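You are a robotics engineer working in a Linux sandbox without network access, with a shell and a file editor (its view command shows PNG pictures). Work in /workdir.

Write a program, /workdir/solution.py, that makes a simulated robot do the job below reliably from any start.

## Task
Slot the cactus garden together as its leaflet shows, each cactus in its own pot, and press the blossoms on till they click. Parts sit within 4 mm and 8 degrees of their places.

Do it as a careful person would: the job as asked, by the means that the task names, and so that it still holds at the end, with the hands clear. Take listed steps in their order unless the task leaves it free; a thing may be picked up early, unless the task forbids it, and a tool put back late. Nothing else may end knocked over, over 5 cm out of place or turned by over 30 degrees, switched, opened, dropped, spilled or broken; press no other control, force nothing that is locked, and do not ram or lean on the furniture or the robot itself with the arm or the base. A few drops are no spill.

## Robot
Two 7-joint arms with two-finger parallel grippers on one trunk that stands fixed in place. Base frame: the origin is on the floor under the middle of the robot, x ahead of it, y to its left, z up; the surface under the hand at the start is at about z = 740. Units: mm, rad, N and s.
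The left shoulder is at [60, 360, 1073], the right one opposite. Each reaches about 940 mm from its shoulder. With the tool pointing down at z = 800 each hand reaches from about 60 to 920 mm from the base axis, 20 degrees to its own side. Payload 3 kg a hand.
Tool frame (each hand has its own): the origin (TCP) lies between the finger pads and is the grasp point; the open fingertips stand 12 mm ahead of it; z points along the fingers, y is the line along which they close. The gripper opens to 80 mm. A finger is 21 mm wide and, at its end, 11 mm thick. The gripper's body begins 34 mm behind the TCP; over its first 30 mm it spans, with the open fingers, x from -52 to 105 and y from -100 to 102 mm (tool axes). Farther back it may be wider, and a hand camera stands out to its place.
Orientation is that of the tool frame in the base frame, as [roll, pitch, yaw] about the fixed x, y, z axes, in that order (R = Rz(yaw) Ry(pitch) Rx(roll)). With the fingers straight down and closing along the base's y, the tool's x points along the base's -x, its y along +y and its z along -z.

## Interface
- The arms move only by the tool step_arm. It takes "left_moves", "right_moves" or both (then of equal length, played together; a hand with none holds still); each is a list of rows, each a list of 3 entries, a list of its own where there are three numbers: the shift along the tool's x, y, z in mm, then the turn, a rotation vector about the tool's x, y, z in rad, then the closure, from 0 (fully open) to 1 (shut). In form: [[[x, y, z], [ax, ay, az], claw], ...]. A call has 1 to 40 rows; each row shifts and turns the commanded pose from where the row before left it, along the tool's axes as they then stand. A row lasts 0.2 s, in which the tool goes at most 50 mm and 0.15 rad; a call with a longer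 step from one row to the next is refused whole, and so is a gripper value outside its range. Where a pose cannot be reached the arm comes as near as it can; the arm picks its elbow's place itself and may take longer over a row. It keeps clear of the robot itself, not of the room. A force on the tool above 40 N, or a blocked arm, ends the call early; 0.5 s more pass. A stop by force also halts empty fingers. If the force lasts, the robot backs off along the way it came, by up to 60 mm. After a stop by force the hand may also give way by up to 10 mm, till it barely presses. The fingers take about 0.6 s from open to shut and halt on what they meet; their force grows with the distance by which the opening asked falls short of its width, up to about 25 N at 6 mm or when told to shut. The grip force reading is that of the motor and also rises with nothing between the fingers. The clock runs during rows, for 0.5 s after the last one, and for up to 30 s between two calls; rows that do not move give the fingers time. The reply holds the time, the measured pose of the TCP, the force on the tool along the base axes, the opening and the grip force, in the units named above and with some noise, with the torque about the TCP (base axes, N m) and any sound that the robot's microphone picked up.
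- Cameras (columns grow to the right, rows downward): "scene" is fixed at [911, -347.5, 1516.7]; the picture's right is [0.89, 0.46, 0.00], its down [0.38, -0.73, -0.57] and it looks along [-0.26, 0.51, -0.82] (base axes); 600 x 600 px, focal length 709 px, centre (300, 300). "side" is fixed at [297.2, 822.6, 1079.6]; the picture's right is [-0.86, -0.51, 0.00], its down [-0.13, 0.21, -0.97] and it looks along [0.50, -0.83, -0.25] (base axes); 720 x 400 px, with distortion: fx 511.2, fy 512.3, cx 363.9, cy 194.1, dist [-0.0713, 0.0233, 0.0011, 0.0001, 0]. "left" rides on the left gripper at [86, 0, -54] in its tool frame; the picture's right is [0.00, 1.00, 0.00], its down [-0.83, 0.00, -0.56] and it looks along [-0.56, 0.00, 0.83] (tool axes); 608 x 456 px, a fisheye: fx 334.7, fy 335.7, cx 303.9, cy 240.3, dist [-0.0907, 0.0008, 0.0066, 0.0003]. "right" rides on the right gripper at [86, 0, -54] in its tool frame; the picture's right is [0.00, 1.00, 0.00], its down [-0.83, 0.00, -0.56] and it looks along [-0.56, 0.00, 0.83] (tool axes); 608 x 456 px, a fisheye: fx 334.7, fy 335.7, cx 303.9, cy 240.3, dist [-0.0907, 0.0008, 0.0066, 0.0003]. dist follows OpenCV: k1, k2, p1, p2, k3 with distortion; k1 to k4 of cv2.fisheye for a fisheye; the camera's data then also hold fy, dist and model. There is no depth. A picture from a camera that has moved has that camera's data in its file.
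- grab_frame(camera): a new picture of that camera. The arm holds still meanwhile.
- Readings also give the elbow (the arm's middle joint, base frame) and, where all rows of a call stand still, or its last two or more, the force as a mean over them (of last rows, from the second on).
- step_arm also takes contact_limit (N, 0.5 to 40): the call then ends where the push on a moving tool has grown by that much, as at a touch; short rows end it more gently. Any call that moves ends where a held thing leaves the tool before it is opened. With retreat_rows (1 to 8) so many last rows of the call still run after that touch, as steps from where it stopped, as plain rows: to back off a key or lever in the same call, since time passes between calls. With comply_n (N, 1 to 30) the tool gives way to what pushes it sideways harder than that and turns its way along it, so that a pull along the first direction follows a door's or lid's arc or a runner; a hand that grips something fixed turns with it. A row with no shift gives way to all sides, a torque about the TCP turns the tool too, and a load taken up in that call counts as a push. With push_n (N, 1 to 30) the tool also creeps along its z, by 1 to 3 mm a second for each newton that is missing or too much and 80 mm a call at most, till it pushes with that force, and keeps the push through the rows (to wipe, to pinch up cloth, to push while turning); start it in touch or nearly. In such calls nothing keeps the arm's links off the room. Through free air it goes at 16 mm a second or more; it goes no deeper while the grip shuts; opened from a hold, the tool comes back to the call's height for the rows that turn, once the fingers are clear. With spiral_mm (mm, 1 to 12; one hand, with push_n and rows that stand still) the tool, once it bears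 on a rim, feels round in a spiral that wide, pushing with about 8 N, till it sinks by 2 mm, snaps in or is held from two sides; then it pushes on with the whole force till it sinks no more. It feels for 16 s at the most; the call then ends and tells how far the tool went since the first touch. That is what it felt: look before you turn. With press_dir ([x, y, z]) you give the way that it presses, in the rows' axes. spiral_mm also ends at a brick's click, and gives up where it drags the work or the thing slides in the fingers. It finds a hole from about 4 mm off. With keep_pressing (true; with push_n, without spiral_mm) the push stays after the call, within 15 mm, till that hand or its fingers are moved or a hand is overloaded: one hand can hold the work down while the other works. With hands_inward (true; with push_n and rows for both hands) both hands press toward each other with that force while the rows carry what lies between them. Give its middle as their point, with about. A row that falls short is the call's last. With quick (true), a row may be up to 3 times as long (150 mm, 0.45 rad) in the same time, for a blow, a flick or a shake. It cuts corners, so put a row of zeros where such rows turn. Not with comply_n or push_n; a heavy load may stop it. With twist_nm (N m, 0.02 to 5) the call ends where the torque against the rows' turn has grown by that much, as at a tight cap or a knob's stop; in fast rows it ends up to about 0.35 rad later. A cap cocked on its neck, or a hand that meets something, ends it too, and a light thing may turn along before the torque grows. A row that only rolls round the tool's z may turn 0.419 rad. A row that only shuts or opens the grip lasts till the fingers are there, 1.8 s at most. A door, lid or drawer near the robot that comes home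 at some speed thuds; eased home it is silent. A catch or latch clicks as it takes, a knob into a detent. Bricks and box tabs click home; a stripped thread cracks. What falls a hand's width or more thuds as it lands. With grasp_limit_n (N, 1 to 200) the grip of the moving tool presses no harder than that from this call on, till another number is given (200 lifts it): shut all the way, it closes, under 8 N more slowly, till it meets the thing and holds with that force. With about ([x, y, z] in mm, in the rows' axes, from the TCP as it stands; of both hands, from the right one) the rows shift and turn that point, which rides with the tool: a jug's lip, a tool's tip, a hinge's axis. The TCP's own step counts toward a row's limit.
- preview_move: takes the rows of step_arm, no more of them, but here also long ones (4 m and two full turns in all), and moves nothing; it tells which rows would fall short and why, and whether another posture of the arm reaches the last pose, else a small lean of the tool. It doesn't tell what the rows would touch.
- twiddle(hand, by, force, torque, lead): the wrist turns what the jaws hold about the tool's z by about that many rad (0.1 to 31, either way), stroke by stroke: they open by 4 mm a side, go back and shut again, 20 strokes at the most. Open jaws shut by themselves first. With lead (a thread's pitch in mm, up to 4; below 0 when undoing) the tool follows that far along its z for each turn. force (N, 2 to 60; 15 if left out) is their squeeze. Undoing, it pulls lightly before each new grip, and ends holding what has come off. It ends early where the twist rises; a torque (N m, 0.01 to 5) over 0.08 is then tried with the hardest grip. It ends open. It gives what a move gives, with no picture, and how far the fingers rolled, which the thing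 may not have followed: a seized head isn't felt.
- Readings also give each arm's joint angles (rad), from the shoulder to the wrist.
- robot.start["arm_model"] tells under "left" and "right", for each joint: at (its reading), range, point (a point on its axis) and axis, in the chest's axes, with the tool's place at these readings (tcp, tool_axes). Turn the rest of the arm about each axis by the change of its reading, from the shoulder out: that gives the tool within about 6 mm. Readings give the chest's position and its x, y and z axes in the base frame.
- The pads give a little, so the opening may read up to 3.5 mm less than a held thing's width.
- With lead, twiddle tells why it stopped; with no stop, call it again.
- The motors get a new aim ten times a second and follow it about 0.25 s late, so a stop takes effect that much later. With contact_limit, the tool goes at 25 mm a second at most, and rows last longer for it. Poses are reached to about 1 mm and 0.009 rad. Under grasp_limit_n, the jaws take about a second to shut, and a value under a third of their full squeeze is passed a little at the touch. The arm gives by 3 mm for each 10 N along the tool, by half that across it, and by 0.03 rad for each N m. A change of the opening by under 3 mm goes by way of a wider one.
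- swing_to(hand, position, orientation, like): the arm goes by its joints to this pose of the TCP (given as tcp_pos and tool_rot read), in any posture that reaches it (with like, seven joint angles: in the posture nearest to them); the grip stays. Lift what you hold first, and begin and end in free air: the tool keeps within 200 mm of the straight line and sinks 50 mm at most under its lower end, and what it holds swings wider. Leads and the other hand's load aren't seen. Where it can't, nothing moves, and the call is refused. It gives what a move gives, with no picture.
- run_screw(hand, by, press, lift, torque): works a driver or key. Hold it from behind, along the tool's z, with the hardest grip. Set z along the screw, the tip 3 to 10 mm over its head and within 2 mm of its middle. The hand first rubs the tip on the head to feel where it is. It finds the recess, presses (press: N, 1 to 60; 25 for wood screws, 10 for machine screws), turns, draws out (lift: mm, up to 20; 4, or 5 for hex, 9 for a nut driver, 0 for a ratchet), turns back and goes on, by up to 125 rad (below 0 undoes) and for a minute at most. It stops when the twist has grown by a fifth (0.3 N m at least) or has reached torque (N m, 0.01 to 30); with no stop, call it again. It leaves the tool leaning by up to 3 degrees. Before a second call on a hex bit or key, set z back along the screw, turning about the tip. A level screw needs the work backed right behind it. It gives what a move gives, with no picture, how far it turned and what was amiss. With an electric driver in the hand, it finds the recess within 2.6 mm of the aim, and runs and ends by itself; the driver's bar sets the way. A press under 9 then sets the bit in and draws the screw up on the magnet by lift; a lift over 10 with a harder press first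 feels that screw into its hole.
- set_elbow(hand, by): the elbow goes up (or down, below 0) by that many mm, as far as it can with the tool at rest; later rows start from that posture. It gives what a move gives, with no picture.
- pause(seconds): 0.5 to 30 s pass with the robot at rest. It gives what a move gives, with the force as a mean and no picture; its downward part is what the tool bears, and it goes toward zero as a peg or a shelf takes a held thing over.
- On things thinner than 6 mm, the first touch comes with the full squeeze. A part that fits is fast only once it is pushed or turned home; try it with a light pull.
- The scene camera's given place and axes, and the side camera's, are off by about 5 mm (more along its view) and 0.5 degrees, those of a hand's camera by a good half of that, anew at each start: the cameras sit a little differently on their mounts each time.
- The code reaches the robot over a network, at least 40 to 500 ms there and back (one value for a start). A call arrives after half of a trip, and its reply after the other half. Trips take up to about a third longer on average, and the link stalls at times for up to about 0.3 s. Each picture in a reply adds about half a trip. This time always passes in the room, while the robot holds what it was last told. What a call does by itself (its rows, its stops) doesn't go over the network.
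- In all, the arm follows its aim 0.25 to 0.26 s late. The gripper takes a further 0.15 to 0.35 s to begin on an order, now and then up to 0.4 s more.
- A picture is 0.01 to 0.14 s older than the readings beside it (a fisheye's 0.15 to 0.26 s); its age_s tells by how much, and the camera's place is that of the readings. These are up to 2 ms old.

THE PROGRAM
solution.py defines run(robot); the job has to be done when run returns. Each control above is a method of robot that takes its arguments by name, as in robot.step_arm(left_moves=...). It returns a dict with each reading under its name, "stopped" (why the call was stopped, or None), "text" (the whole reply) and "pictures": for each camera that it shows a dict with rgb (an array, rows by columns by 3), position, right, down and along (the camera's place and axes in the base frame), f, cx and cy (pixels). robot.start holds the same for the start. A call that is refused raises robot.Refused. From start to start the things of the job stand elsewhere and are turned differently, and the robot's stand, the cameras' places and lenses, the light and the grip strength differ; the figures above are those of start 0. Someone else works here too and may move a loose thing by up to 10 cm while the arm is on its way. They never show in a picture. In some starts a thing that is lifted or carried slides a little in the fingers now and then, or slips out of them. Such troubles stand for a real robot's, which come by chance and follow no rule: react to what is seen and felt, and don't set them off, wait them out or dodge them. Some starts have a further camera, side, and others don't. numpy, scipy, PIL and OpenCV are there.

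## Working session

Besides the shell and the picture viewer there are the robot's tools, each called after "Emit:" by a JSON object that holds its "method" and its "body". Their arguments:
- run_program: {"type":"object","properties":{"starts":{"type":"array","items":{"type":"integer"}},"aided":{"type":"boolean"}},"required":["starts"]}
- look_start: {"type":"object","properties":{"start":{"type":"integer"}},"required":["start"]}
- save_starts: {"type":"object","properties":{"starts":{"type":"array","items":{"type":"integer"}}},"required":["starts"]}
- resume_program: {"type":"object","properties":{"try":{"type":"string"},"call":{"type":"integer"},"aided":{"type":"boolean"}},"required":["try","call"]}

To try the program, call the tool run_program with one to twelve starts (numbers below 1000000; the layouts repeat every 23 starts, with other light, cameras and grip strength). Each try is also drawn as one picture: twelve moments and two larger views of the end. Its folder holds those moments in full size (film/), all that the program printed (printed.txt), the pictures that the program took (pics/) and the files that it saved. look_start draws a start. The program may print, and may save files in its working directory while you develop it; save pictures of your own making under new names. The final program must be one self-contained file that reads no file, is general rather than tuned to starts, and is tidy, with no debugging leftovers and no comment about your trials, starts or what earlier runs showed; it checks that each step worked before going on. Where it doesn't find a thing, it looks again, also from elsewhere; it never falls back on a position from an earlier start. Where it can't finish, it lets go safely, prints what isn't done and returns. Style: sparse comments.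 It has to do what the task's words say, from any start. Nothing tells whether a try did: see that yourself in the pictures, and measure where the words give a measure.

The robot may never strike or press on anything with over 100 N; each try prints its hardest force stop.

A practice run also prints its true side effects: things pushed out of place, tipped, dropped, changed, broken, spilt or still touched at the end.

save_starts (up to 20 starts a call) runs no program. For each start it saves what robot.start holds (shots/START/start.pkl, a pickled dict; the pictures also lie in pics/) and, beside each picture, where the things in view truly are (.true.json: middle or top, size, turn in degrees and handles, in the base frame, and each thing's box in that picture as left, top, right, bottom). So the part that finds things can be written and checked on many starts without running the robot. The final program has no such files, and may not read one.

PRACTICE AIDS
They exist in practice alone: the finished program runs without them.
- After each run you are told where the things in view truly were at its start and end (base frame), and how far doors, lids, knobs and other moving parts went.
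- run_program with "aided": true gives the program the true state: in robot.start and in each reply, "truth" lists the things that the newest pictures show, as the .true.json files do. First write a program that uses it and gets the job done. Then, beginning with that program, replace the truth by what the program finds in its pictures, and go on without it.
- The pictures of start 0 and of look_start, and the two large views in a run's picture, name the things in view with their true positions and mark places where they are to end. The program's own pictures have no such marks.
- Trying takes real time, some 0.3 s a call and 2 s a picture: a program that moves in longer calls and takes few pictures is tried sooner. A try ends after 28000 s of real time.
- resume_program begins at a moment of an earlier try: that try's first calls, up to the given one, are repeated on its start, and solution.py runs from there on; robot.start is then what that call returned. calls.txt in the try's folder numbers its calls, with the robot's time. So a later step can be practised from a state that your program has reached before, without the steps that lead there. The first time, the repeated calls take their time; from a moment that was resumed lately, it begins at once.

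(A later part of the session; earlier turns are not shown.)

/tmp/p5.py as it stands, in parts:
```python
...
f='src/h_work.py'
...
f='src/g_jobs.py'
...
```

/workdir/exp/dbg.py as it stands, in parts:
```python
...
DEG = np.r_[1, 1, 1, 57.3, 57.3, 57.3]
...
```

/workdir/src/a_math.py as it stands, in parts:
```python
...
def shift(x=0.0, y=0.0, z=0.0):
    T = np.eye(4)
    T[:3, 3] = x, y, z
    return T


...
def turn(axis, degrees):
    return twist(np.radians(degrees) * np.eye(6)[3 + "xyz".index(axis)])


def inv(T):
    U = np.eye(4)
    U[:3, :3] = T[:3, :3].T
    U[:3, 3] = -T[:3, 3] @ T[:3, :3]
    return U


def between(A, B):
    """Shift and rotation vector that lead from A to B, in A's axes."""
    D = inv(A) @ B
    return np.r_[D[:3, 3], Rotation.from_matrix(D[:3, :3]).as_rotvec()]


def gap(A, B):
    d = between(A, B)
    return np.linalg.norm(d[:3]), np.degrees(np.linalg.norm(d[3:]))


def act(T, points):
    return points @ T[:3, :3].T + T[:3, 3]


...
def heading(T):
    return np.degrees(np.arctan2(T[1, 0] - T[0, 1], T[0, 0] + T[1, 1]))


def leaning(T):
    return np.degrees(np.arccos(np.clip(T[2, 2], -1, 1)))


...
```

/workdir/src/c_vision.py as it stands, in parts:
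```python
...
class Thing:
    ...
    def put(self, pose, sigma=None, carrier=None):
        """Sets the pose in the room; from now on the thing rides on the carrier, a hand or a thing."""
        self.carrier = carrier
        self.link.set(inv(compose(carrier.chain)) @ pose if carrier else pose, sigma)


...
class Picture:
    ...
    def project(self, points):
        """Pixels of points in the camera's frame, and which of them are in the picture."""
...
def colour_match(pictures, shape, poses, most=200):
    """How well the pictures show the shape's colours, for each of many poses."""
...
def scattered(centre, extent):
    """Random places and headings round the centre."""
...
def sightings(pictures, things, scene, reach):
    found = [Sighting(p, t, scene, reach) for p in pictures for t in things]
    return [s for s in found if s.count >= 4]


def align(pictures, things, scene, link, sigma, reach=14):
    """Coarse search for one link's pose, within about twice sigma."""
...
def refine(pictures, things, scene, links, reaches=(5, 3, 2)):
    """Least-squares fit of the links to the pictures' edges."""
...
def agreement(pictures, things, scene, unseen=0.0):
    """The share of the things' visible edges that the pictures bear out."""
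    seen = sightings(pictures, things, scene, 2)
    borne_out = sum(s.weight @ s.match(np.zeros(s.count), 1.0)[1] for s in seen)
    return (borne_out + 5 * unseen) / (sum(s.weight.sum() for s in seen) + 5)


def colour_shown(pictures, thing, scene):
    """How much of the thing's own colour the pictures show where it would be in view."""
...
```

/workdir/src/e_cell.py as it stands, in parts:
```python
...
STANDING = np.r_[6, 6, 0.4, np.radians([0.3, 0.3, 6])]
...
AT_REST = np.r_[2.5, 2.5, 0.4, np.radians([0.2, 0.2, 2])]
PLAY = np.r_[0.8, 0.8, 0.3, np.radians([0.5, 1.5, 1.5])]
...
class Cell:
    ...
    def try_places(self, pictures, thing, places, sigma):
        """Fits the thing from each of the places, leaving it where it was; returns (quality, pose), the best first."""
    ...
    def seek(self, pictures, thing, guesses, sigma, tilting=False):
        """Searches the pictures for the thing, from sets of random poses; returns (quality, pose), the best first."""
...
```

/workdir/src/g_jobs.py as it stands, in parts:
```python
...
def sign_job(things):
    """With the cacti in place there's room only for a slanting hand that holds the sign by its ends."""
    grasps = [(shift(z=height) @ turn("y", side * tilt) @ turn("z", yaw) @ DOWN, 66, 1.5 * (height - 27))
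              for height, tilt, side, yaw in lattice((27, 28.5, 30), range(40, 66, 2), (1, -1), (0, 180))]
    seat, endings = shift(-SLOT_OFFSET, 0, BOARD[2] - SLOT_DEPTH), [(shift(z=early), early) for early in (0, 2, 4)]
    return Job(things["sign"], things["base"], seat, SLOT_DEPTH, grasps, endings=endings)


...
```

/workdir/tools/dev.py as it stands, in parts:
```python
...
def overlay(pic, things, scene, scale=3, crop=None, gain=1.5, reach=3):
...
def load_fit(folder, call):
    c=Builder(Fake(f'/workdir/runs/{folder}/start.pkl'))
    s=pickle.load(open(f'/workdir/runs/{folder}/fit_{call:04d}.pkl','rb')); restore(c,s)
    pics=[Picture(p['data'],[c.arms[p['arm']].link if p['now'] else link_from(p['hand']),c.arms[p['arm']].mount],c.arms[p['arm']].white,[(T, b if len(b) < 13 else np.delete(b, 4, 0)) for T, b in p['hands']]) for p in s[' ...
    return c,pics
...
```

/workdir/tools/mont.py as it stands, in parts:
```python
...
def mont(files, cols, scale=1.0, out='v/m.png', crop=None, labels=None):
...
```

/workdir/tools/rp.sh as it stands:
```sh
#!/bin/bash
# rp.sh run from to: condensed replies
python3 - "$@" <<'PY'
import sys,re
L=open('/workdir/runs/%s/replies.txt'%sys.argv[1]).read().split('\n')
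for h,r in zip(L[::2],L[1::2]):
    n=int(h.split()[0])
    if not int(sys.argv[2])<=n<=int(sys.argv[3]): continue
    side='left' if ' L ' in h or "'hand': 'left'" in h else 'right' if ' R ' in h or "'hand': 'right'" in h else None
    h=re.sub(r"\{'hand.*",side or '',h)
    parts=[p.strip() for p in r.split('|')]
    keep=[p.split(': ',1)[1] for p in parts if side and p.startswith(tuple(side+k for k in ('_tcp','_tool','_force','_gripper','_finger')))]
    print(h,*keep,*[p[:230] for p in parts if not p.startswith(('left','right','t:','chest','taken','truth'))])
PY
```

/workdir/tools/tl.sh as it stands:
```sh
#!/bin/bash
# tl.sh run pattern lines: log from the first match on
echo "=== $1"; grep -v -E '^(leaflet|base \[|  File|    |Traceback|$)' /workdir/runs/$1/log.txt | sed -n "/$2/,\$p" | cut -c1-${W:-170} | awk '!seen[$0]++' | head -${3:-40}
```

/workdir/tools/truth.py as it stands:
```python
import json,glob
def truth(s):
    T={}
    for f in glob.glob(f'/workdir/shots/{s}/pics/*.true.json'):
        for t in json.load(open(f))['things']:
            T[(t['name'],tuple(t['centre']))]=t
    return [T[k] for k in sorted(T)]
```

```bash
cd /workdir; for r in 24 28 30; do echo == $r; grep -B12 -A8 TROUBLE runs/030_start$r/log.txt | grep -v -E '^(leaflet|base \[|refused)' | cut -c1-170; done | head -170
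```

```text
== 24
  agree [0.4]
 placed [ 0.24  0.69 -0.31 -0.14  0.1   0.07]
#314 broad round done t=613 cpu=153
pegged tall r w5 t0 y-177 e0/24 r9,6 s63,32 c5 
  agree [0.4]
  agree [0.62]
 pick [-0.03  0.68  0.32  0.54 -0.07 -0.03] [0.37, 0.57]
 width 4.5 5.0 [-0.2 -0.2 -0.1]
pegged tall r w5 t0 y-177 e0/24 r30,7 s63,32 c4 HELD
  agree [0.55 0.44]
 slip [ 0.11  0.25  1.16 -0.    0.04  0.05] off [ -0.32  -1.35 139.26   0.34   0.09   0.64] True
TROUBLE the right hand can't line up the pegged tall
#333 trouble t=657 cpu=161
pegged tall r w5 t0 y1 e0/24 r30,8 s25,33 c3 HELD
glide 6 [ 705.67   34.19 1006.22] [ 705.65   34.1  1066.28]
--
 width 65.2 66 [-0.9  0.1 -0.2]
sign l w66 t52 y-179 e0/4 r24,5 s48,41 c6 HELD
  TRUE SLIDE 584 sign [0.31 3.37 0.2 ] 65.2
  agree [0.41 0.37]
 slip [-0.42 -0.15  0.19  0.24  1.75  0.47] off [-0.84 -1.52 34.63 -0.58  1.73  0.07] True
  agree [0.33 0.35]
 slip [-0.15  0.01  0.68 -0.91  1.32  0.07] off [-0.78  0.84 14.48  0.91 -0.44 -0.94] True
#593 hover sign t=1105 cpu=217
 insert [0. 0.] -3.38 False 
  wide sign [1.   1.03] [ 2.93 -2.65 -4.46 -1.81  6.11 -0.72]
  agree [0.34]
 placed [ 2.8  -2.58 -4.41 -1.82  5.95 -0.53]
TROUBLE the sign doesn't seem to sit right
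#599 trouble t=1112 cpu=217
  look for sign None [0.68] [659.94  35.44 745.26] 2
sign [-0.5  0.3 -1.2] 0.2
#611 sign done t=1132 cpu=218
 inspect fence 0.51 [ 1.71 -0.46  0.25  0.14  0.44  0.43]
 inspect blue pot 0.4 [ 0.12  0.25  0.52 -0.23  1.6   0.16]
 inspect cream pot 0.63 [   1.23   -0.22    0.27   -4.7    -0.23 -179.71]
== 28
sign l w65 t52 y179 e0/0 r30,4 s40,41 c3 HELD
  agree [0.43 0.33]
 slip [-0.46 -0.03 -0.05 -0.01  0.6   0.24] off [-0.22 -1.   34.53 -0.22  0.56 -0.02] True
  agree [0.34 0.34]
 slip [ 0.01 -0.01 -0.28 -0.17  0.19 -0.08] off [-0.36  0.6  14.95  0.39 -0.35  0.09] True
#568 hover sign t=1061 cpu=193
 insert [0. 0.] 9.98 True 
 insert [0.6 0. ] 9.98 True 
 insert [-0.6 -0. ] -0.32 True 
  wide sign [1.   1.05] [ 2.48 -2.21 -6.    1.64  6.27  0.32]
  agree [0.42]
 placed [ 2.69 -2.44 -6.11  1.64  6.95  0.36]
TROUBLE the sign doesn't seem to sit right
#576 trouble t=1073 cpu=193
  look for sign None [0.67] [659.45  35.77 745.29] 3
sign [ 0.3 -0.2 -1.2] -0.0
#588 sign done t=1093 cpu=194
 inspect fence 0.46 [ 1.03 -0.86 -0.05 -0.61  1.   -0.1 ]
 inspect blue pot 0.36 [  -0.37    0.64    0.13   -6.16   -0.17 -179.32]
 inspect cream pot 0.6 [  0.15  -0.49   0.85   1.28  -0.62 179.64]
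--
  agree [0.35 0.36]
 slip [1.4  0.13 5.67 0.25 2.6  0.19] off [-7.22  0.18 15.82 -0.31  2.6  -0.09] True
  agree [0.34 0.39]
 slip [ 1.59 -0.08  5.38  0.17  1.52  0.18] off [ 0.49 -0.73 13.58 -0.09 -1.07 -0.1 ] True
#623 hover sign t=1146 cpu=202
 insert [0. 0.] 8.2 True 
 insert [0.6 0. ] 7.2 True 
 insert [-0.6 -0. ] 5.69 True 
 insert [-1.2 -0. ] -0.71 False 
  wide sign [1.   1.22] [ 1.46 -0.29 -0.88  0.79  7.19  0.53]
  agree [0.36]
 placed [ 1.81 -0.84 -1.09  0.73  7.98  0.14]
TROUBLE the sign doesn't seem to sit right
#632 trouble t=1158 cpu=202
  look for sign None [0.68] [658.8   32.43 748.3 ] 2
sign [-1.6 -2.5  1.8] -0.5
sign l w66 t52 y-179 e0/2 r5,5 s43,41 c11 
  wide sign [1.   1.12] [ 0.81 -0.26 -2.51 -0.52 -6.59  0.7 ]
  agree [0.6]
  agree [0.53]
 pick [ 2.82 -2.63 -2.49 -0.32 -5.45  0.13] [0.53, 0.5]
 short by [ 0.58 -1.2   7.46] 
TROUBLE the fingers met something at the sign
#653 trouble t=1193 cpu=205
sign r w66 t58 y179 e0/4 r4,1 s49,48 c66 
  agree [0.55]
  agree [0.49]
 pick [-0.17  0.87 -0.43  0.09 -0.46 -0.01] [0.48, 0.47]
 width 65.1 66 [ 0.1  0.5 -0.4]
sign r w66 t58 y-179 e0/4 r21,1 s55,49 c53 HELD
  agree [0.35 0.34]
== 30
#30 surveyed t=52 cpu=26
blue pot r w0 t20 y-151 e0/0 r11,12 s32,31 c17 SLIDE [ -1 -55] 
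  agree [0.41]
  agree [0.53]
 pick [ 0.59  0.06  0.03  0.05 -0.18 -0.38] [0.39, 0.53]
 touch [-0.58 -0.78 -2.54] False
  agree [0.49]
 slid [ 1.    3.04  1.1  -0.04 -0.02 -0.19] 
blue pot r w53 t4 y1 e4/2 r13,4 s14,22 c11 
cream pot r w56 t22 y158 e0/0 r7,8 s22,50 c27 @[-36 -96]/-29 
  agree [0.13]
TROUBLE the cream pot is not to be seen in its place
#45 trouble t=123 cpu=38
  look for cream pot None [0.4  0.32 0.09 0.   0.   0.  ] [816.96  64.34 743.48] 24
  closer [0.55 0.38 0.06 0.   0.  ] [813.37  64.64 739.28] 23
cream pot [ 4.3  1.9 -2. ] lean 23 true 0 at [803.0, 61.0, 756.0]
cream pot l w60 t8 y145 e0/0 r6,10 s24,32 c27 @[-36 -96]/-50 
  wide cream pot [1.   1.22] [-4.17 -2.28  3.68 -6.26 13.98 -1.28]
  agree [0.29]
  wide cream pot [1.  1.1] [-5.92 -1.03 -0.05 -0.72  7.87 -0.62]
  agree [0.57]
 pick [-9.8  -2.85  5.34 -6.56 22.2  -2.06] [0.49, 0.56]
 short by [ 0.92  1.04 48.52] 
TROUBLE the fingers met something at the cream pot
#69 trouble t=170 cpu=46
cream pot l w56 t22 y158 e0/0 r8,8 s33,42 c26 @[-36 -96]/-29 
  agree [0.49]
  agree [0.66]
 pick [-0.17 -0.53  0.46 -0.28  0.23 -0.13] [0.48, 0.65]
 width 51.6 56.28 [-0.2  0.   0.7]
 in hand 51.6 [ 0.67 -0.12 -0.56  0.45 -0.38  7.26] [0.58 0.58 0.24 0.2  0.2 ]
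cream pot l w52 t21 y151 e0/0 r25,5 s37,42 c24 @[-36 -96]/-29 HELD
--
 slip [-0.49  0.09  0.1   0.05 -0.11  0.31] off [ 0.04 -0.06 16.45 13.38  0.01  0.09] True
#195 hover cream pot t=441 cpu=122
 insert [0. 0.] 1.81 True 
  agree [0.73]
 placed [-0.54 -0.49  0.18 -0.3  -0.55 -0.04]
#201 cream pot done t=447 cpu=122
orange pot l w53 t15 y-179 e0/0 r2,10 s16,46 c24 
  agree [0.57]
  agree [0.58]
 pick [ 0.14 -0.04  0.24 -1.27 -0.08  0.08] [0.56, 0.57]
 short by [-0.6   0.03  3.6 ] 
TROUBLE the fingers met something at the orange pot
#212 trouble t=480 cpu=134
orange pot l w0 t27 y173 e0/0 r3,19 s5,16 c41 SLIDE [-14  14] 
  agree [0.58]
  agree [0.59]
 pick [ 0.2   0.83  0.27  1.46  0.23 -0.05] [0.57, 0.58]
 touch [ 0.56 -0.38 -3.99] False
  agree [0.57]
 slid [-2.79 -0.38  0.12  0.09  0.29  2.65] 
```

```bash
cd /workdir && W=150 tools/tl.sh 030_start28 '#588' 90; grep sign runs/030_start28/moves.txt
```

```text
=== 030_start28
#588 sign done t=1093 cpu=194
 inspect fence 0.46 [ 1.03 -0.86 -0.05 -0.61  1.   -0.1 ]
 inspect blue pot 0.36 [  -0.37    0.64    0.13   -6.16   -0.17 -179.32]
 inspect cream pot 0.6 [  0.15  -0.49   0.85   1.28  -0.62 179.64]
 inspect orange pot 0.55 [ 0.57 -0.23  0.7  -0.11  0.59  0.08]
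 inspect broad round 0.46 [ 0.88  0.27 -0.5  -0.08  1.87  0.01]
 inspect broad tall 0.46 [  0.46  -0.06  -0.26  -0.57  -0.34 179.78]
 inspect broad paddle 0.49 [-0.46  0.06  2.06  0.27  1.    0.26]
 inspect pegged round 0.34 [  0.16   0.35   0.1   -0.5    0.08 179.85]
 inspect pegged tall 0.4 [  1.43   0.16   0.25  -1.5   -0.36 179.71]
 inspect pegged paddle 0.4 [   0.1    -0.26   -2.52   -0.15    0.12 -180.  ]
 inspect blossom 0 0.36 [   1.66   -0.38   -0.03   -1.83    0.06 -179.78]
 inspect blossom 1 0.37 [  -0.13   -0.21   -0.36   -1.42   -0.24 -179.8 ]
 inspect blossom 2 0.39 [ -0.7   -0.29   0.22  -0.85   0.08 179.66]
  wide sign [1.   1.01] [-0.13  2.86  9.87  4.34  2.61 -0.68]
 inspect sign 0.52 [  0.    -2.2    8.9    0.79   6.94 179.26]
sign l w66 t51 y179 e0/4 r6,5 s35,41 c8 
  wide sign [1.   2.59] [ 2.78 -0.76 -7.98 -5.25 -1.72  3.06]
  agree [0.39]
  agree [0.56]
 pick [ 2.67 -1.71 -6.97 -4.47  0.83  0.56] [0.35, 0.38]
 width 65.0 66 [ 0.4 -0.6  0. ]
sign l w66 t52 y-179 e0/4 r28,5 s45,41 c6 HELD
  agree [0.46 0.33]
 slip [-2.09 -0.    1.76 -0.07  0.02 -0.07] off [ 1.33 -0.02 31.86  0.19 -0.01  0.37] True
  wide sign [1.   1.11 1.11 0.83 0.74] [ 3.18 -0.08  4.    0.4   1.29  0.4 ]
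  agree [0.35 0.36]
 slip [1.4  0.13 5.67 0.25 2.6  0.19] off [-7.22  0.18 15.82 -0.31  2.6  -0.09] True
  agree [0.34 0.39]
 slip [ 1.59 -0.08  5.38  0.17  1.52  0.18] off [ 0.49 -0.73 13.58 -0.09 -1.07 -0.1 ] True
#623 hover sign t=1146 cpu=202
 insert [0. 0.] 8.2 True 
 insert [0.6 0. ] 7.2 True 
 insert [-0.6 -0. ] 5.69 True 
 insert [-1.2 -0. ] -0.71 False 
  wide sign [1.   1.22] [ 1.46 -0.29 -0.88  0.79  7.19  0.53]
  agree [0.36]
 placed [ 1.81 -0.84 -1.09  0.73  7.98  0.14]
TROUBLE the sign doesn't seem to sit right
#632 trouble t=1158 cpu=202
  look for sign None [0.68] [658.8   32.43 748.3 ] 2
sign [-1.6 -2.5  1.8] -0.5
sign l w66 t52 y-179 e0/2 r5,5 s43,41 c11 
  wide sign [1.   1.12] [ 0.81 -0.26 -2.51 -0.52 -6.59  0.7 ]
  agree [0.6]
  agree [0.53]
 pick [ 2.82 -2.63 -2.49 -0.32 -5.45  0.13] [0.53, 0.5]
 short by [ 0.58 -1.2   7.46] 
TROUBLE the fingers met something at the sign
#653 trouble t=1193 cpu=205
sign r w66 t58 y179 e0/4 r4,1 s49,48 c66 
  agree [0.55]
  agree [0.49]
 pick [-0.17  0.87 -0.43  0.09 -0.46 -0.01] [0.48, 0.47]
 width 65.1 66 [ 0.1  0.5 -0.4]
sign r w66 t58 y-179 e0/4 r21,1 s55,49 c53 HELD
  agree [0.35 0.34]
 slip [ 2.05  0.02 -0.9   0.36 -1.18  0.05] off [ 0.87 -0.79 36.75 -0.41 -1.1   0.49] True
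  agree [0.32 0.35]
 slip [ 1.67  0.02 -0.47  0.69 -1.24  0.12] off [ 0.44  0.04 13.88 -0.3  -0.03  0.31] True
#683 hover sign t=1241 cpu=211
 insert [0. 0.] 6.24 True 
 insert [0.6 0. ] 5.85 True 
 insert [-0.6 -0. ] 5.74 True 
 insert [-1.2 -0. ] 6.64 True 
 insert [-1.8 -0. ] 6.74 True 
 insert [-2.3 -0. ] 5.44 True 
 insert [-1.5 -0. ] 7.14 True 
 insert [-0.9 -0. ] 7.15 True 
 insert [-0.3 -0. ] 7.14 True 
 insert [0.3 0. ] 5.75 True 
 insert [0.9 0. ] 5.85 True 
 insert [1.3 0. ] 5.25 True 
 insert [1.8 0. ] 5.25 True 
 insert [2.3 0. ] 6.15 True 
  wide sign [1.   0.8  1.37 0.66 0.62] [-1.18  0.07  1.12 -0.38  8.38 -0.33]
  agree [0.38 0.36]
 slip [ 0.36  0.05  0.16 -0.29  8.55 -0.07] off [-5.95 -0.38 22.48  0.36  8.64 -0.29] True
  agree [0.36 0.37]
 slip [-0.17  0.19  0.46 -0.44  9.22 -0.35] off [-0.06  0.09 13.48  0.31  0.73 -0.11] True
#708 hover sign t=1281 cpu=213
 insert [0. 0.] 5.38 True 
 insert [0.6 0. ] 5.09 True 
 insert [-0.6 -0. ] -1.71 False 
  agree [0.34]
 placed [-0.09  0.06 -0.07 -0.01  0.11 -0.55]
#716 sign done t=1292 cpu=213
 inspect fence 0.55 [-0.58  0.25 -0.14 -0.12  0.37  0.06]
 inspect blue pot 0.4 [  -1.21    0.53    0.3    -0.26   -0.19 -179.22]
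 inspect cream pot 0.7 [  -0.61   -0.48    0.8    -0.09    0.51 -179.47]
1 yellow sign [597.0, 288.0, 768.0] yaw -89.0 tilt 0 FIRST
555 yellow sign [597.0, 289.0, 792.0] yaw -89.0 tilt 0
556 yellow sign [597.0, 289.0, 819.0] yaw -89.0 tilt 0
557 yellow sign [517.0, 299.0, 885.0] yaw -89.0 tilt 0
558 yellow sign [590.0, 73.0, 885.0] yaw 90.0 tilt 0
559 yellow sign [661.0, 36.0, 797.0] yaw 90.0 tilt 0
563 yellow sign [661.0, 35.0, 777.0] yaw 90.0 tilt 1
570 yellow sign [660.0, 35.0, 772.0] yaw 90.0 tilt 0
572 yellow sign [660.0, 36.0, 762.0] yaw 90.0 tilt 0
608 yellow sign [659.0, 34.0, 786.0] yaw 90.0 tilt 0
609 yellow sign [659.0, 34.0, 810.0] yaw 90.0 tilt 0
610 yellow sign [665.0, 35.0, 795.0] yaw 91.0 tilt 1
614 yellow sign [667.0, 35.0, 779.0] yaw 90.0 tilt 1
618 yellow sign [660.0, 36.0, 775.0] yaw 90.0 tilt 3
625 yellow sign [660.0, 34.0, 772.0] yaw 90.0 tilt 2
628 yellow sign [661.0, 35.0, 763.0] yaw 90.0 tilt 2
672 yellow sign [664.0, 34.0, 787.0] yaw 90.0 tilt 1
673 yellow sign [664.0, 34.0, 812.0] yaw 90.0 tilt 0
674 yellow sign [664.0, 36.0, 798.0] yaw 91.0 tilt 8
678 yellow sign [664.0, 36.0, 776.0] yaw 90.0 tilt 9
685 yellow sign [665.0, 34.0, 772.0] yaw 90.0 tilt 9
699 yellow sign [665.0, 36.0, 783.0] yaw 90.0 tilt 9
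703 yellow sign [662.0, 35.0, 776.0] yaw 90.0 tilt 0
710 yellow sign [662.0, 34.0, 772.0] yaw 90.0 tilt 1
712 yellow sign [662.0, 34.0, 764.0] yaw 90.0 tilt 1
```

```bash
cd /workdir && export OMP_NUM_THREADS=1 OPENBLAS_NUM_THREADS=1 && ls runs/030_start28 | grep fit | tail -22 | tr '\n' ' '; cat tools/show.py; cat tools/mont.py
```

```text
fit_0562.pkl fit_0566.pkl fit_0576.pkl fit_0588.pkl fit_0594.pkl fit_0598.pkl fit_0603.pkl fit_0613.pkl fit_0617.pkl fit_0621.pkl fit_0632.pkl fit_0644.pkl fit_0647.pkl fit_0651.pkl fit_0663.pkl fit_0667.pkl fit_0677.pkl fit_0681.pkl fit_0702.pkl fit_0706.pkl fit_0716.pkl fit_0724.pkl exec(open('/workdir/tools/dev.py').read())
# show.py folder call names(comma) scale [crop radius]
c,pics=load_fit(sys.argv[1],int(sys.argv[2]))
things=[c.things[n] for n in sys.argv[3].split(',')]
sc=float(sys.argv[4]) if len(sys.argv)>4 else 1.5
ims=[]
for p in pics:
    crop=None
    if len(sys.argv)>5:
        r=int(sys.argv[5]); z=float(sys.argv[6]) if len(sys.argv)>6 else 10
        uv=p.project(act(inv(p.pose)@things[0].pose,np.array([[0,0,z]])))[0][0]
        crop=(max(0,uv[0]-r),max(0,uv[1]-r),max(0,uv[0]-r)+2*r,max(0,uv[1]-r)+2*r)
    ims.append(overlay(p,things,c.scene,sc,crop,gain=1.3))
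mont(ims,2,1,'/workdir/v/a.png')
import sys, cv2, numpy as np
def mont(files, cols, scale=1.0, out='v/m.png', crop=None, labels=None):
    ims=[]
    for i,f in enumerate(files):
        im=cv2.imread(f) if isinstance(f,str) else f
        if crop: im=im[crop[1]:crop[3],crop[0]:crop[2]]
        im=cv2.resize(im,None,fx=scale,fy=scale,interpolation=cv2.INTER_CUBIC if scale>1 else cv2.INTER_AREA)
        if labels: cv2.putText(im,str(labels[i]),(5,20),0,0.6,(0,255,255),2)
        ims.append(im)
    h=max(i.shape[0] for i in ims); w=max(i.shape[1] for i in ims)
    rows=(len(ims)+cols-1)//cols
    M=np.zeros((rows*h,cols*w,3),np.uint8)
    for k,im in enumerate(ims):
        M[k//cols*h:k//cols*h+im.shape[0],k%cols*w:k%cols*w+im.shape[1]]=im
    cv2.imwrite(out,M)
if __name__=='__main__':
    mont(sys.argv[4:],int(sys.argv[2]),float(sys.argv[3]),sys.argv[1],labels=[f.split('/')[-1][:-4] for f in sys.argv[4:]])
```

```bash
cd /workdir && export OMP_NUM_THREADS=1 OPENBLAS_NUM_THREADS=1 && cat > /tmp/t2.py <<'E'
exec(open('/workdir/tools/dev.py').read())
ims=[]
for call in (576,594):
    c,pics=load_fit('030_start28',call)
    t=c.things['sign']; job=sign_job(c.things)
    wrong=t.pose.copy()
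    seat=min((job.host.pose@job.seat@turn('z',a) for a in (0,180)),key=lambda T:gap(T,wrong)[1])
    print(len(pics))
    for pose in (wrong,seat):
        t.put(pose,PLAY,job.host)
        if pose is seat: refine(pics,[t],c.scene,[t.link],(4,2))
        print(call,between(seat,t.pose)*DEG,agreement(pics,[t],c.scene),colour_shown(pics,t,c.scene),[agreement([p],[t],c.scene).round(2) for p in pics])
        for p in pics[:3]:
            uv=p.project(act(inv(p.pose)@t.pose,np.array([[0,0,20]])))[0][0]; r=60
            im=overlay(p,[t],c.scene,3,(max(0,uv[0]-r),max(0,uv[1]-r),max(0,uv[0]-r)+2*r,max(0,uv[1]-r)+2*r),gain=1.3)
            ims.append(im)
        ims+= [np.zeros((10,10,3),np.uint8)]*(3-len(pics[:3]))
mont(ims,3,1,'/workdir/v/a.png')
E
python /tmp/t2.py
```

```text
2
576 [ 2.69 -2.44 -6.11  1.64  6.95  0.36] 0.4032217398247685 0 [np.float64(0.45), np.float64(0.21)]
576 [ 0.44 -0.48 -0.1   0.03  0.93  0.16] 0.2990161338496756 0 [np.float64(0.31), np.float64(0.23)]
3
594 [-0.    2.2   8.9   4.43 -0.51 -0.62] 0.5128526272726198 0.45019138065017356 [np.float64(0.43), np.float64(0.52), np.float64(0.51)]
594 [-0.45  1.03 -0.05 -0.15 -1.61 -0.3 ] 0.3843818125387681 0.43207731500639474 [np.float64(0.49), np.float64(0.4), np.float64(0.21)]
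```

View /workdir/v/a.png

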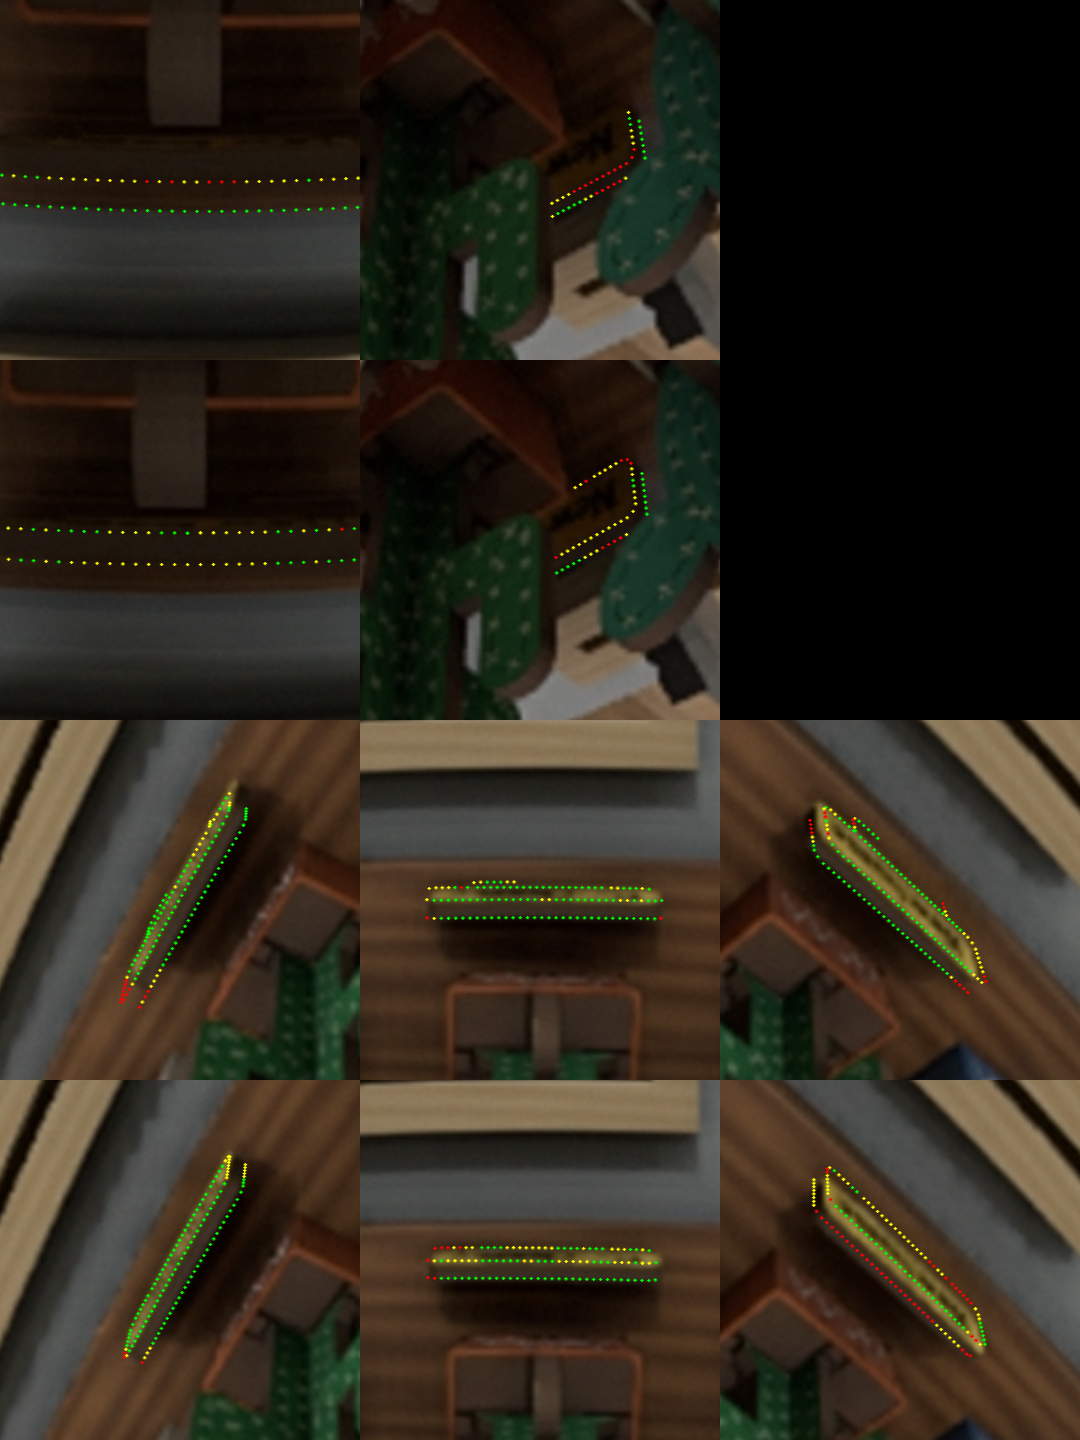

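```bash
cd /workdir && export OMP_NUM_THREADS=1 OPENBLAS_NUM_THREADS=1 && ls runs/030_start30 | grep -E 'fit|mark' | head -12 | tr '\n' ' '; grep -E 'pot' runs/030_start30/moves.txt | head -12; cat > /tmp/t3.py <<'E'
exec(open('/workdir/tools/dev.py').read())
call=int(sorted(f for f in os.listdir('/workdir/runs/030_start30') if f.startswith('fit') and int(f[4:8])>45)[0][4:8])
c,pics=load_fit('030_start30',call); print(call,len(pics))
t=c.things['cream pot']; wrong=t.pose.copy()
up=shift(803,61,740)
print([(round(q,2),T[:3,3],round(heading(T)),round(leaning(T))) for q,T in c.try_places(pics,t,[up@turn('z',a) for a in range(0,180,30)],STANDING)])
t0=time.time()
print([(round(q,2),T[:3,3],round(heading(T)),round(leaning(T))) for q,T in c.seek(pics[:3],t,[scattered(shift(812,-15,740),(170,170))],STANDING)], time.time()-t0)
mont([overlay(p,[t],c.scene,1,None,gain=1.3) for p in pics],3,1,'/workdir/v/a.png')
E
python /tmp/t3.py
```

```text
fit_0030.pkl fit_0033.pkl fit_0036.pkl fit_0041.pkl fit_0045.pkl fit_0062.pkl fit_0065.pkl fit_0068.pkl fit_0076.pkl fit_0079.pkl fit_0090.pkl fit_0094.pkl 1 blue pot [812.0, -103.0, 756.0] yaw -90.0 tilt 0 FIRST
1 orange pot [885.0, 246.0, 756.0] yaw -109.0 tilt 0 FIRST
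1 cream pot [812.0, -15.0, 756.0] yaw -90.0 tilt 0 FIRST
32 cream pot [805.0, 44.0, 756.0] yaw -91.0 tilt 0
33 cream pot [803.0, 57.0, 756.0] yaw -92.0 tilt 0
34 cream pot [803.0, 61.0, 756.0] yaw -92.0 tilt 0
39 blue pot [813.0, -155.0, 756.0] yaw -90.0 tilt 0
84 cream pot [803.0, 61.0, 780.0] yaw -85.0 tilt 0
85 cream pot [803.0, 60.0, 806.0] yaw -85.0 tilt 0
87 cream pot [678.0, -110.0, 797.0] yaw -119.0 tilt 1
91 cream pot [678.0, -110.0, 777.0] yaw -119.0 tilt 1
98 cream pot [678.0, -110.0, 772.0] yaw -119.0 tilt 1
62 6
[(np.float64(0.72), array([802.44,  61.09, 740.09]), -2, 0), (np.float64(0.43), array([798.38,  56.44, 739.88]), 88, 2), (np.float64(0.35), array([802.83,  59.76, 739.95]), 65, 0), (np.float64(0.34), array([806.54,  61.31, 740.11]), 152, 0), (np.float64(0.34), array([807.13,  60.37, 739.99]), 118, 0), (np.float64(0.32), array([807.13,  61.55, 739.98]), 30, 0)]
[(np.float64(0.76), array([802.28,  60.6 , 739.75]), 178, 0), (np.float64(0.5), array([806.78,  56.87, 740.01]), -92, 0)] 0.22405529022216797
```

View /workdir/v/a.png

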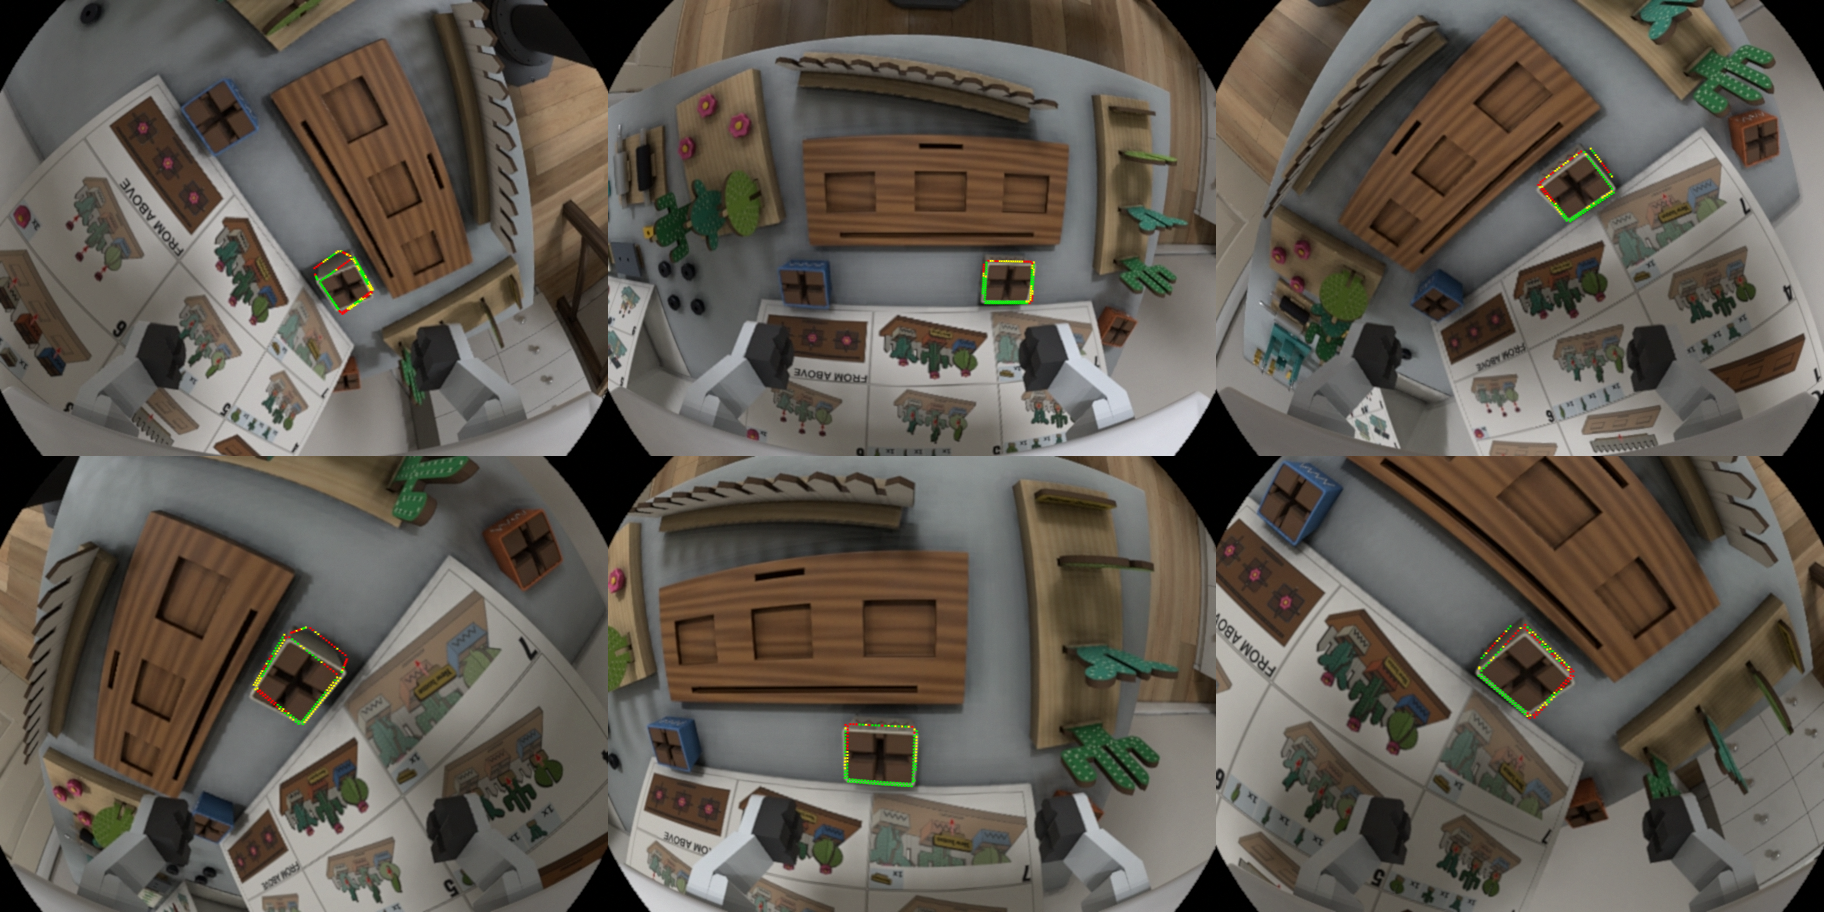

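```bash
cd /workdir && export OMP_NUM_THREADS=1 OPENBLAS_NUM_THREADS=1 && cat > /tmp/t4.py <<'E'
exec(open('/workdir/tools/dev.py').read())
out=[]
for folder in sys.argv[1:]:
    for f in sorted(os.listdir('/workdir/runs/'+folder)):
        if not f.startswith('fit'): continue
        c,pics=load_fit(folder,int(f[4:8]))
        if len(pics)>2: continue
        for n,t in c.things.items():
            if not len(t.shape.edges) or t.carrier: continue
            d=min(np.linalg.norm(p.pose[:3,3]-t.pose[:3,3]) for p in pics)
            if d>330: continue
            seen=sightings(pics,[t],c.scene,2); w=sum(s.weight.sum() for s in seen)
            if w<10: continue
            a=agreement(pics,[t],c.scene,0.5)
            col=colour_match(pics,t.shape,t.pose[None])[0]
            keepl=t.link.pose
            a2=a
            if a<0.25:
                align(pics,[t],c.scene,t.link,AT_REST*0.7); refine(pics,[t],c.scene,[t.link],(4,2)); a2=agreement(pics,[t],c.scene,0.5); t.link.pose=keepl
            out.append((round(float(a2),2),round(float(a),2),round(float(col),2),folder,f[4:8],n,int(w),int(d)))
out.sort()
print(len(out))
for o in out[:22]: print(o)
E
python /tmp/t4.py 030_start30 030_start28 030_start37 > /tmp/o1 & python /tmp/t4.py 030_start24 030_start38 029_start20 030_start44 > /tmp/o2; wait; cat /tmp/o1 /tmp/o2
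```

```text
886
(0.08, 0.06, 0.06, '030_start30', '0041', 'cream pot', 86, 211)
(0.08, 0.07, 0.17, '030_start30', '0036', 'cream pot', 317, 126)
(0.1, 0.09, 0.26, '030_start30', '0033', 'cream pot', 163, 126)
(0.14, 0.14, 0.31, '030_start30', '0045', 'cream pot', 149, 176)
(0.25, 0.25, 0.31, '030_start30', '0584', 'base', 322, 191)
(0.25, 0.25, 0.48, '030_start30', '0045', 'base', 324, 130)
(0.25, 0.25, 0.76, '030_start30', '0177', 'fence block', 180, 161)
(0.26, 0.26, 0.04, '030_start30', '0123', 'blue pot', 13, 159)
(0.26, 0.26, 0.22, '030_start28', '0326', 'base', 73, 250)
(0.26, 0.26, 0.28, '030_start37', '0227', 'base', 209, 185)
(0.26, 0.26, 0.65, '030_start30', '0461', 'fence block', 92, 212)
(0.27, 0.27, 0.31, '030_start30', '0575', 'base', 344, 157)
(0.28, 0.28, 0.03, '030_start30', '0225', 'base', 77, 238)
(0.28, 0.28, 0.34, '030_start30', '0571', 'base', 359, 177)
(0.29, 0.29, 0.05, '030_start30', '0127', 'blue pot', 15, 164)
(0.29, 0.29, 0.27, '030_start28', '0295', 'base', 111, 248)
(0.29, 0.29, 0.33, '030_start37', '0596', 'base', 307, 190)
(0.29, 0.29, 0.41, '030_start28', '0231', 'base', 321, 156)
(0.3, 0.3, 0.07, '030_start28', '0651', 'base', 253, 189)
(0.3, 0.3, 0.17, '030_start37', '0193', 'orange pot', 80, 141)
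(0.3, 0.3, 0.33, '030_start37', '0475', 'base', 244, 247)
(0.3, 0.3, 0.36, '030_start28', '0223', 'cream pot', 21, 235)
1191
(0.25, 0.25, 0.0, '030_start44', '0098', 'base', 40, 284)
(0.25, 0.25, 0.13, '030_start44', '0387', 'fence block', 11, 204)
(0.25, 0.25, 0.18, '030_start38', '0210', 'orange pot', 96, 93)
(0.25, 0.25, 0.24, '030_start44', '0422', 'base', 156, 211)
(0.25, 0.25, 0.44, '030_start38', '0078', 'orange pot', 95, 135)
(0.25, 0.25, 0.47, '030_start24', '0152', 'fence block', 89, 142)
(0.25, 0.25, 0.51, '030_start24', '0033', 'base', 228, 94)
(0.26, 0.26, 0.21, '030_start38', '0218', 'orange pot', 109, 130)
(0.26, 0.26, 0.25, '030_start38', '0614', 'base', 319, 189)
(0.26, 0.26, 0.28, '030_start24', '0144', 'fence block', 61, 108)
(0.26, 0.26, 0.32, '030_start24', '0254', 'base', 99, 297)
(0.26, 0.26, 0.34, '030_start38', '0152', 'orange pot', 120, 220)
(0.26, 0.26, 0.48, '030_start38', '0125', 'orange pot', 123, 280)
(0.26, 0.26, 0.56, '029_start20', '0329', 'fence block', 41, 237)
(0.26, 0.26, 0.69, '029_start20', '0341', 'fence block', 168, 216)
(0.26, 0.26, 0.73, '029_start20', '0279', 'fence block', 171, 123)
(0.27, 0.27, 0.16, '030_start44', '0148', 'orange pot', 12, 225)
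(0.27, 0.27, 0.19, '030_start38', '0206', 'orange pot', 107, 112)
(0.27, 0.27, 0.25, '030_start44', '0197', 'base', 230, 194)
(0.27, 0.27, 0.64, '030_start38', '0477', 'fence block', 131, 301)
(0.27, 0.27, 0.73, '030_start44', '0250', 'fence block', 252, 225)
(0.27, 0.27, 0.78, '029_start20', '0536', 'fence block', 171, 237)
```

```bash
cd /workdir && tools/rp.sh 030_start24 324 345 | cut -c1-260; tools/rp.sh 030_start30 205 213 | cut -c1-260
```

```text
324 step_arm R n=2 {} [709.1, -235.4, 854.5] [-3.099, 0.001, -3.058] [0.2, -0.4, -0.2] 15.2 0.1
325 step_arm R n=1 {} [709.1, -235.5, 854.5] [-3.098, 0.001, -3.05] [-0.2, -0.2, -0.1] 4.5 40.6
326 step_arm R n=5 {'contact_limit': 10} [709.8, -234.3, 877.4] [-3.1, 0.001, -3.047] [-0.5, 0.1, 0.0] 4.5 40.1
327 step_arm R n=4 {} [709.5, -233.7, 903.3] [-3.1, 0.001, -3.047] [0.6, -0.2, 0.5] 4.5 39.5
328 swing_to  n=0 right [708.8, -234.9, 980.3] [-3.1, 0.001, -3.047] [-0.3, -0.6, -0.7] 4.5 40.5
329 swing_to  n=0 right [707.0, 35.1, 1004.9] [3.14, 0.013, 0.032] [0.2, -0.4, 0.3] 4.5 40.0
330 swing_to  n=0 left [587.6, 128.5, 976.5] [-3.137, 0.625, 2.445] [0.2, 0.7, 0.4] 13.6 0.0
331 grab_frame  n=0 {'camera': 'right'}
332 grab_frame  n=0 {'camera': 'left'}
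333 step_arm R n=2 {'contact_limit': 8} [706.7, 34.5, 1004.3] [3.141, 0.009, 0.039] [0.8, 0.1, -0.3] 4.5 39.9
334 step_arm L n=3 {} [587.6, 128.9, 976.6] [-3.134, 0.623, 2.448] [0.0, 0.9, 0.4] 13.6 0.1
335 step_arm L n=1 {} [587.6, 128.9, 976.6] [-3.134, 0.623, 2.448] [-0.5, -0.6, 0.3] 79.4 0.0
336 step_arm R n=3 {} [706.7, 34.4, 1004.4] [3.141, 0.011, 0.039] [-0.7, -0.8, 0.4] 4.5 39.7
338 swing_to  n=0 right [637.9, -6.8, 1080.3] [-3.14, 0.009, 0.039] [0.0, -0.3, -0.1] 4.5 40.1
339 swing_to  n=0 right [637.9, -8.3, 1079.8] [3.138, -0.004, -3.113] [-0.1, 0.7, -0.7] 4.5 40.5
341 swing_to  n=0 right [483.5, -100.7, 1080.1] [-3.141, -0.004, -3.113] [-0.5, -0.4, 0.3] 4.5 39.8
342 swing_to  n=0 right [552.4, -60.0, 1060.6] [3.14, -0.004, -3.112] [-0.2, 0.4, 0.4] 4.5 39.8
344 swing_to  n=0 right [552.0, -59.1, 1120.5] [3.14, -0.004, -3.113] [-0.4, 0.2, -0.5] 4.5 39.6
345 swing_to  n=0 right [425.3, -423.9, 1013.8] [3.141, -0.001, 2.964] [0.6, 0.9, -0.5] 4.5 39.8
205 swing_to  n=0 left [854.4, 300.6, 831.2] [-3.139, 0.628, 2.096] [-0.3, 0.1, 0.3] 79.7 0.0
206 grab_frame  n=0 {'camera': 'left'}
207 step_arm L n=1 {} [854.3, 300.4, 831.2] [-3.14, 0.626, 2.094] [-0.4, -0.3, -0.8] 62.6 0.0
208 swing_to  n=0 left [875.7, 247.9, 840.6] [-3.126, -0.255, -0.32] [0.2, -0.4, -0.2] 62.6 0.1
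209 swing_to  n=0 left [877.0, 248.6, 829.0] [-3.124, -0.257, -0.316] [-0.4, 0.3, -0.2] 62.6 0.1
210 grab_frame  n=0 {'camera': 'left'}
211 step_arm L n=4 {} [876.4, 248.5, 804.0] [-3.128, -0.257, -0.326] [0.3, -0.9, -0.6] 62.6 0.1
212 step_arm L n=7 {'contact_limit': 6} [876.0, 248.3, 777.1] [-3.13, -0.257, -0.326] [0.1, -0.5, -0.8] 62.6 0.0 stopped in row 7 (left hand): the force on the tool changed by as much as was asked; the commanded pose now lies on the row's line, as far along as
213 step_arm L n=3 {} [876.0, 248.2, 777.3] [-3.13, -0.257, -0.326] [0.1, -0.4, -0.4] 62.6 0.0
```

```bash
cd /workdir && grep -A1 '^333 ' runs/030_start24/replies.txt | tr '|' '\n' | grep -v -E '^ (left_|chest)' | cut -c1-300;  W=220 tools/tl.sh 030_start24 '#333' 16; grep -c refused runs/030*/log.txt; grep -h glide runs/030*/log.txt
```

```text
333 step_arm R n=2 {'contact_limit': 8}
   t: 656.6 
 right_tcp_pos: [706.7, 34.5, 1004.3] 
 right_tool_rot: [3.141, 0.009, 0.039] 
 right_force: [0.8, 0.1, -0.3] 
 right_torque: [0.0, -0.01, 0.03] 
 right_gripper_width: 4.5 
 right_finger_force: 39.9 
 right_joint angles: [0.572, 0.778, -0.042, 1.077, 0.035, 1.297, -2.649] 
 right_elbow: [297.0, -212.2, 1241.5] 
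 right hand out of reach, approached as far as the arm can: row 1 (row 1: the arm would meet the other arm; short by 8.0 mm and 0.0 rad) 
 right joints allow a turn about the tool's z of: [0.0, -0.349] 
=== 030_start24
#333 trouble t=657 cpu=161
pegged tall r w5 t0 y1 e0/24 r30,8 s25,33 c3 HELD
refused it found no way there; nothing moved right [ 705.67   34.19 1006.22] [ 706.7   34.5 1004.3] [48. 84. 61. 28. 23. 45.] [-31.  43.  -0.  64.   0.  73. -30.]
refused it found no way there; nothing moved right [ 705.67   34.19 1006.22] [ 637.57   -7.78 1079.94] [51. 49. 46. 46. 45. 45.] [-31.  43.  -0.  64.   0.  73. -30.]
refused it found no way there; nothing moved right [ 705.67   34.19 1006.22] [ 552.2   -59.81 1060.18] [23. 23. 31. 37. 42. 45.] [-31.  43.  -0.  64.   0.  73. -30.]
refused it found no way there; nothing moved right [ 705.67   34.19 1006.22] [ 705.65   34.1  1066.28] [65. 60. 55. 51. 47. 45.] [-31.  43.  -0.  64.   0.  73. -30.]
glide 6 [ 705.67   34.19 1006.22] [ 705.65   34.1  1066.28]
  agree [0.52 0.48]
 slip [ 0.49  0.27  1.36  0.05 -0.1  -0.02] off [  0.92  -1.06 139.93   0.44  -0.27  -0.21] True
  agree [0.52 0.49]
 slip [0.1  0.2  1.51 0.05 0.18 0.05] off [ -0.29   0.25 119.87  -0.66   0.27   0.35] True
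#359 hover pegged tall t=693 cpu=164
 insert [0. 0.] -3.46 False 
  agree [0.46]
 placed [-0.41  0.13  0.11 -0.02  0.09 -0.74]
#365 pegged tall done t=705 cpu=166
runs/030_start23/log.txt:3
runs/030_start24/log.txt:8
runs/030_start26/log.txt:3
runs/030_start28/log.txt:4
runs/030_start30/log.txt:3
runs/030_start37/log.txt:6
runs/030_start38/log.txt:8
runs/030_start44/log.txt:5
glide 6 [ 705.67   34.19 1006.22] [ 705.65   34.1  1066.28]
```

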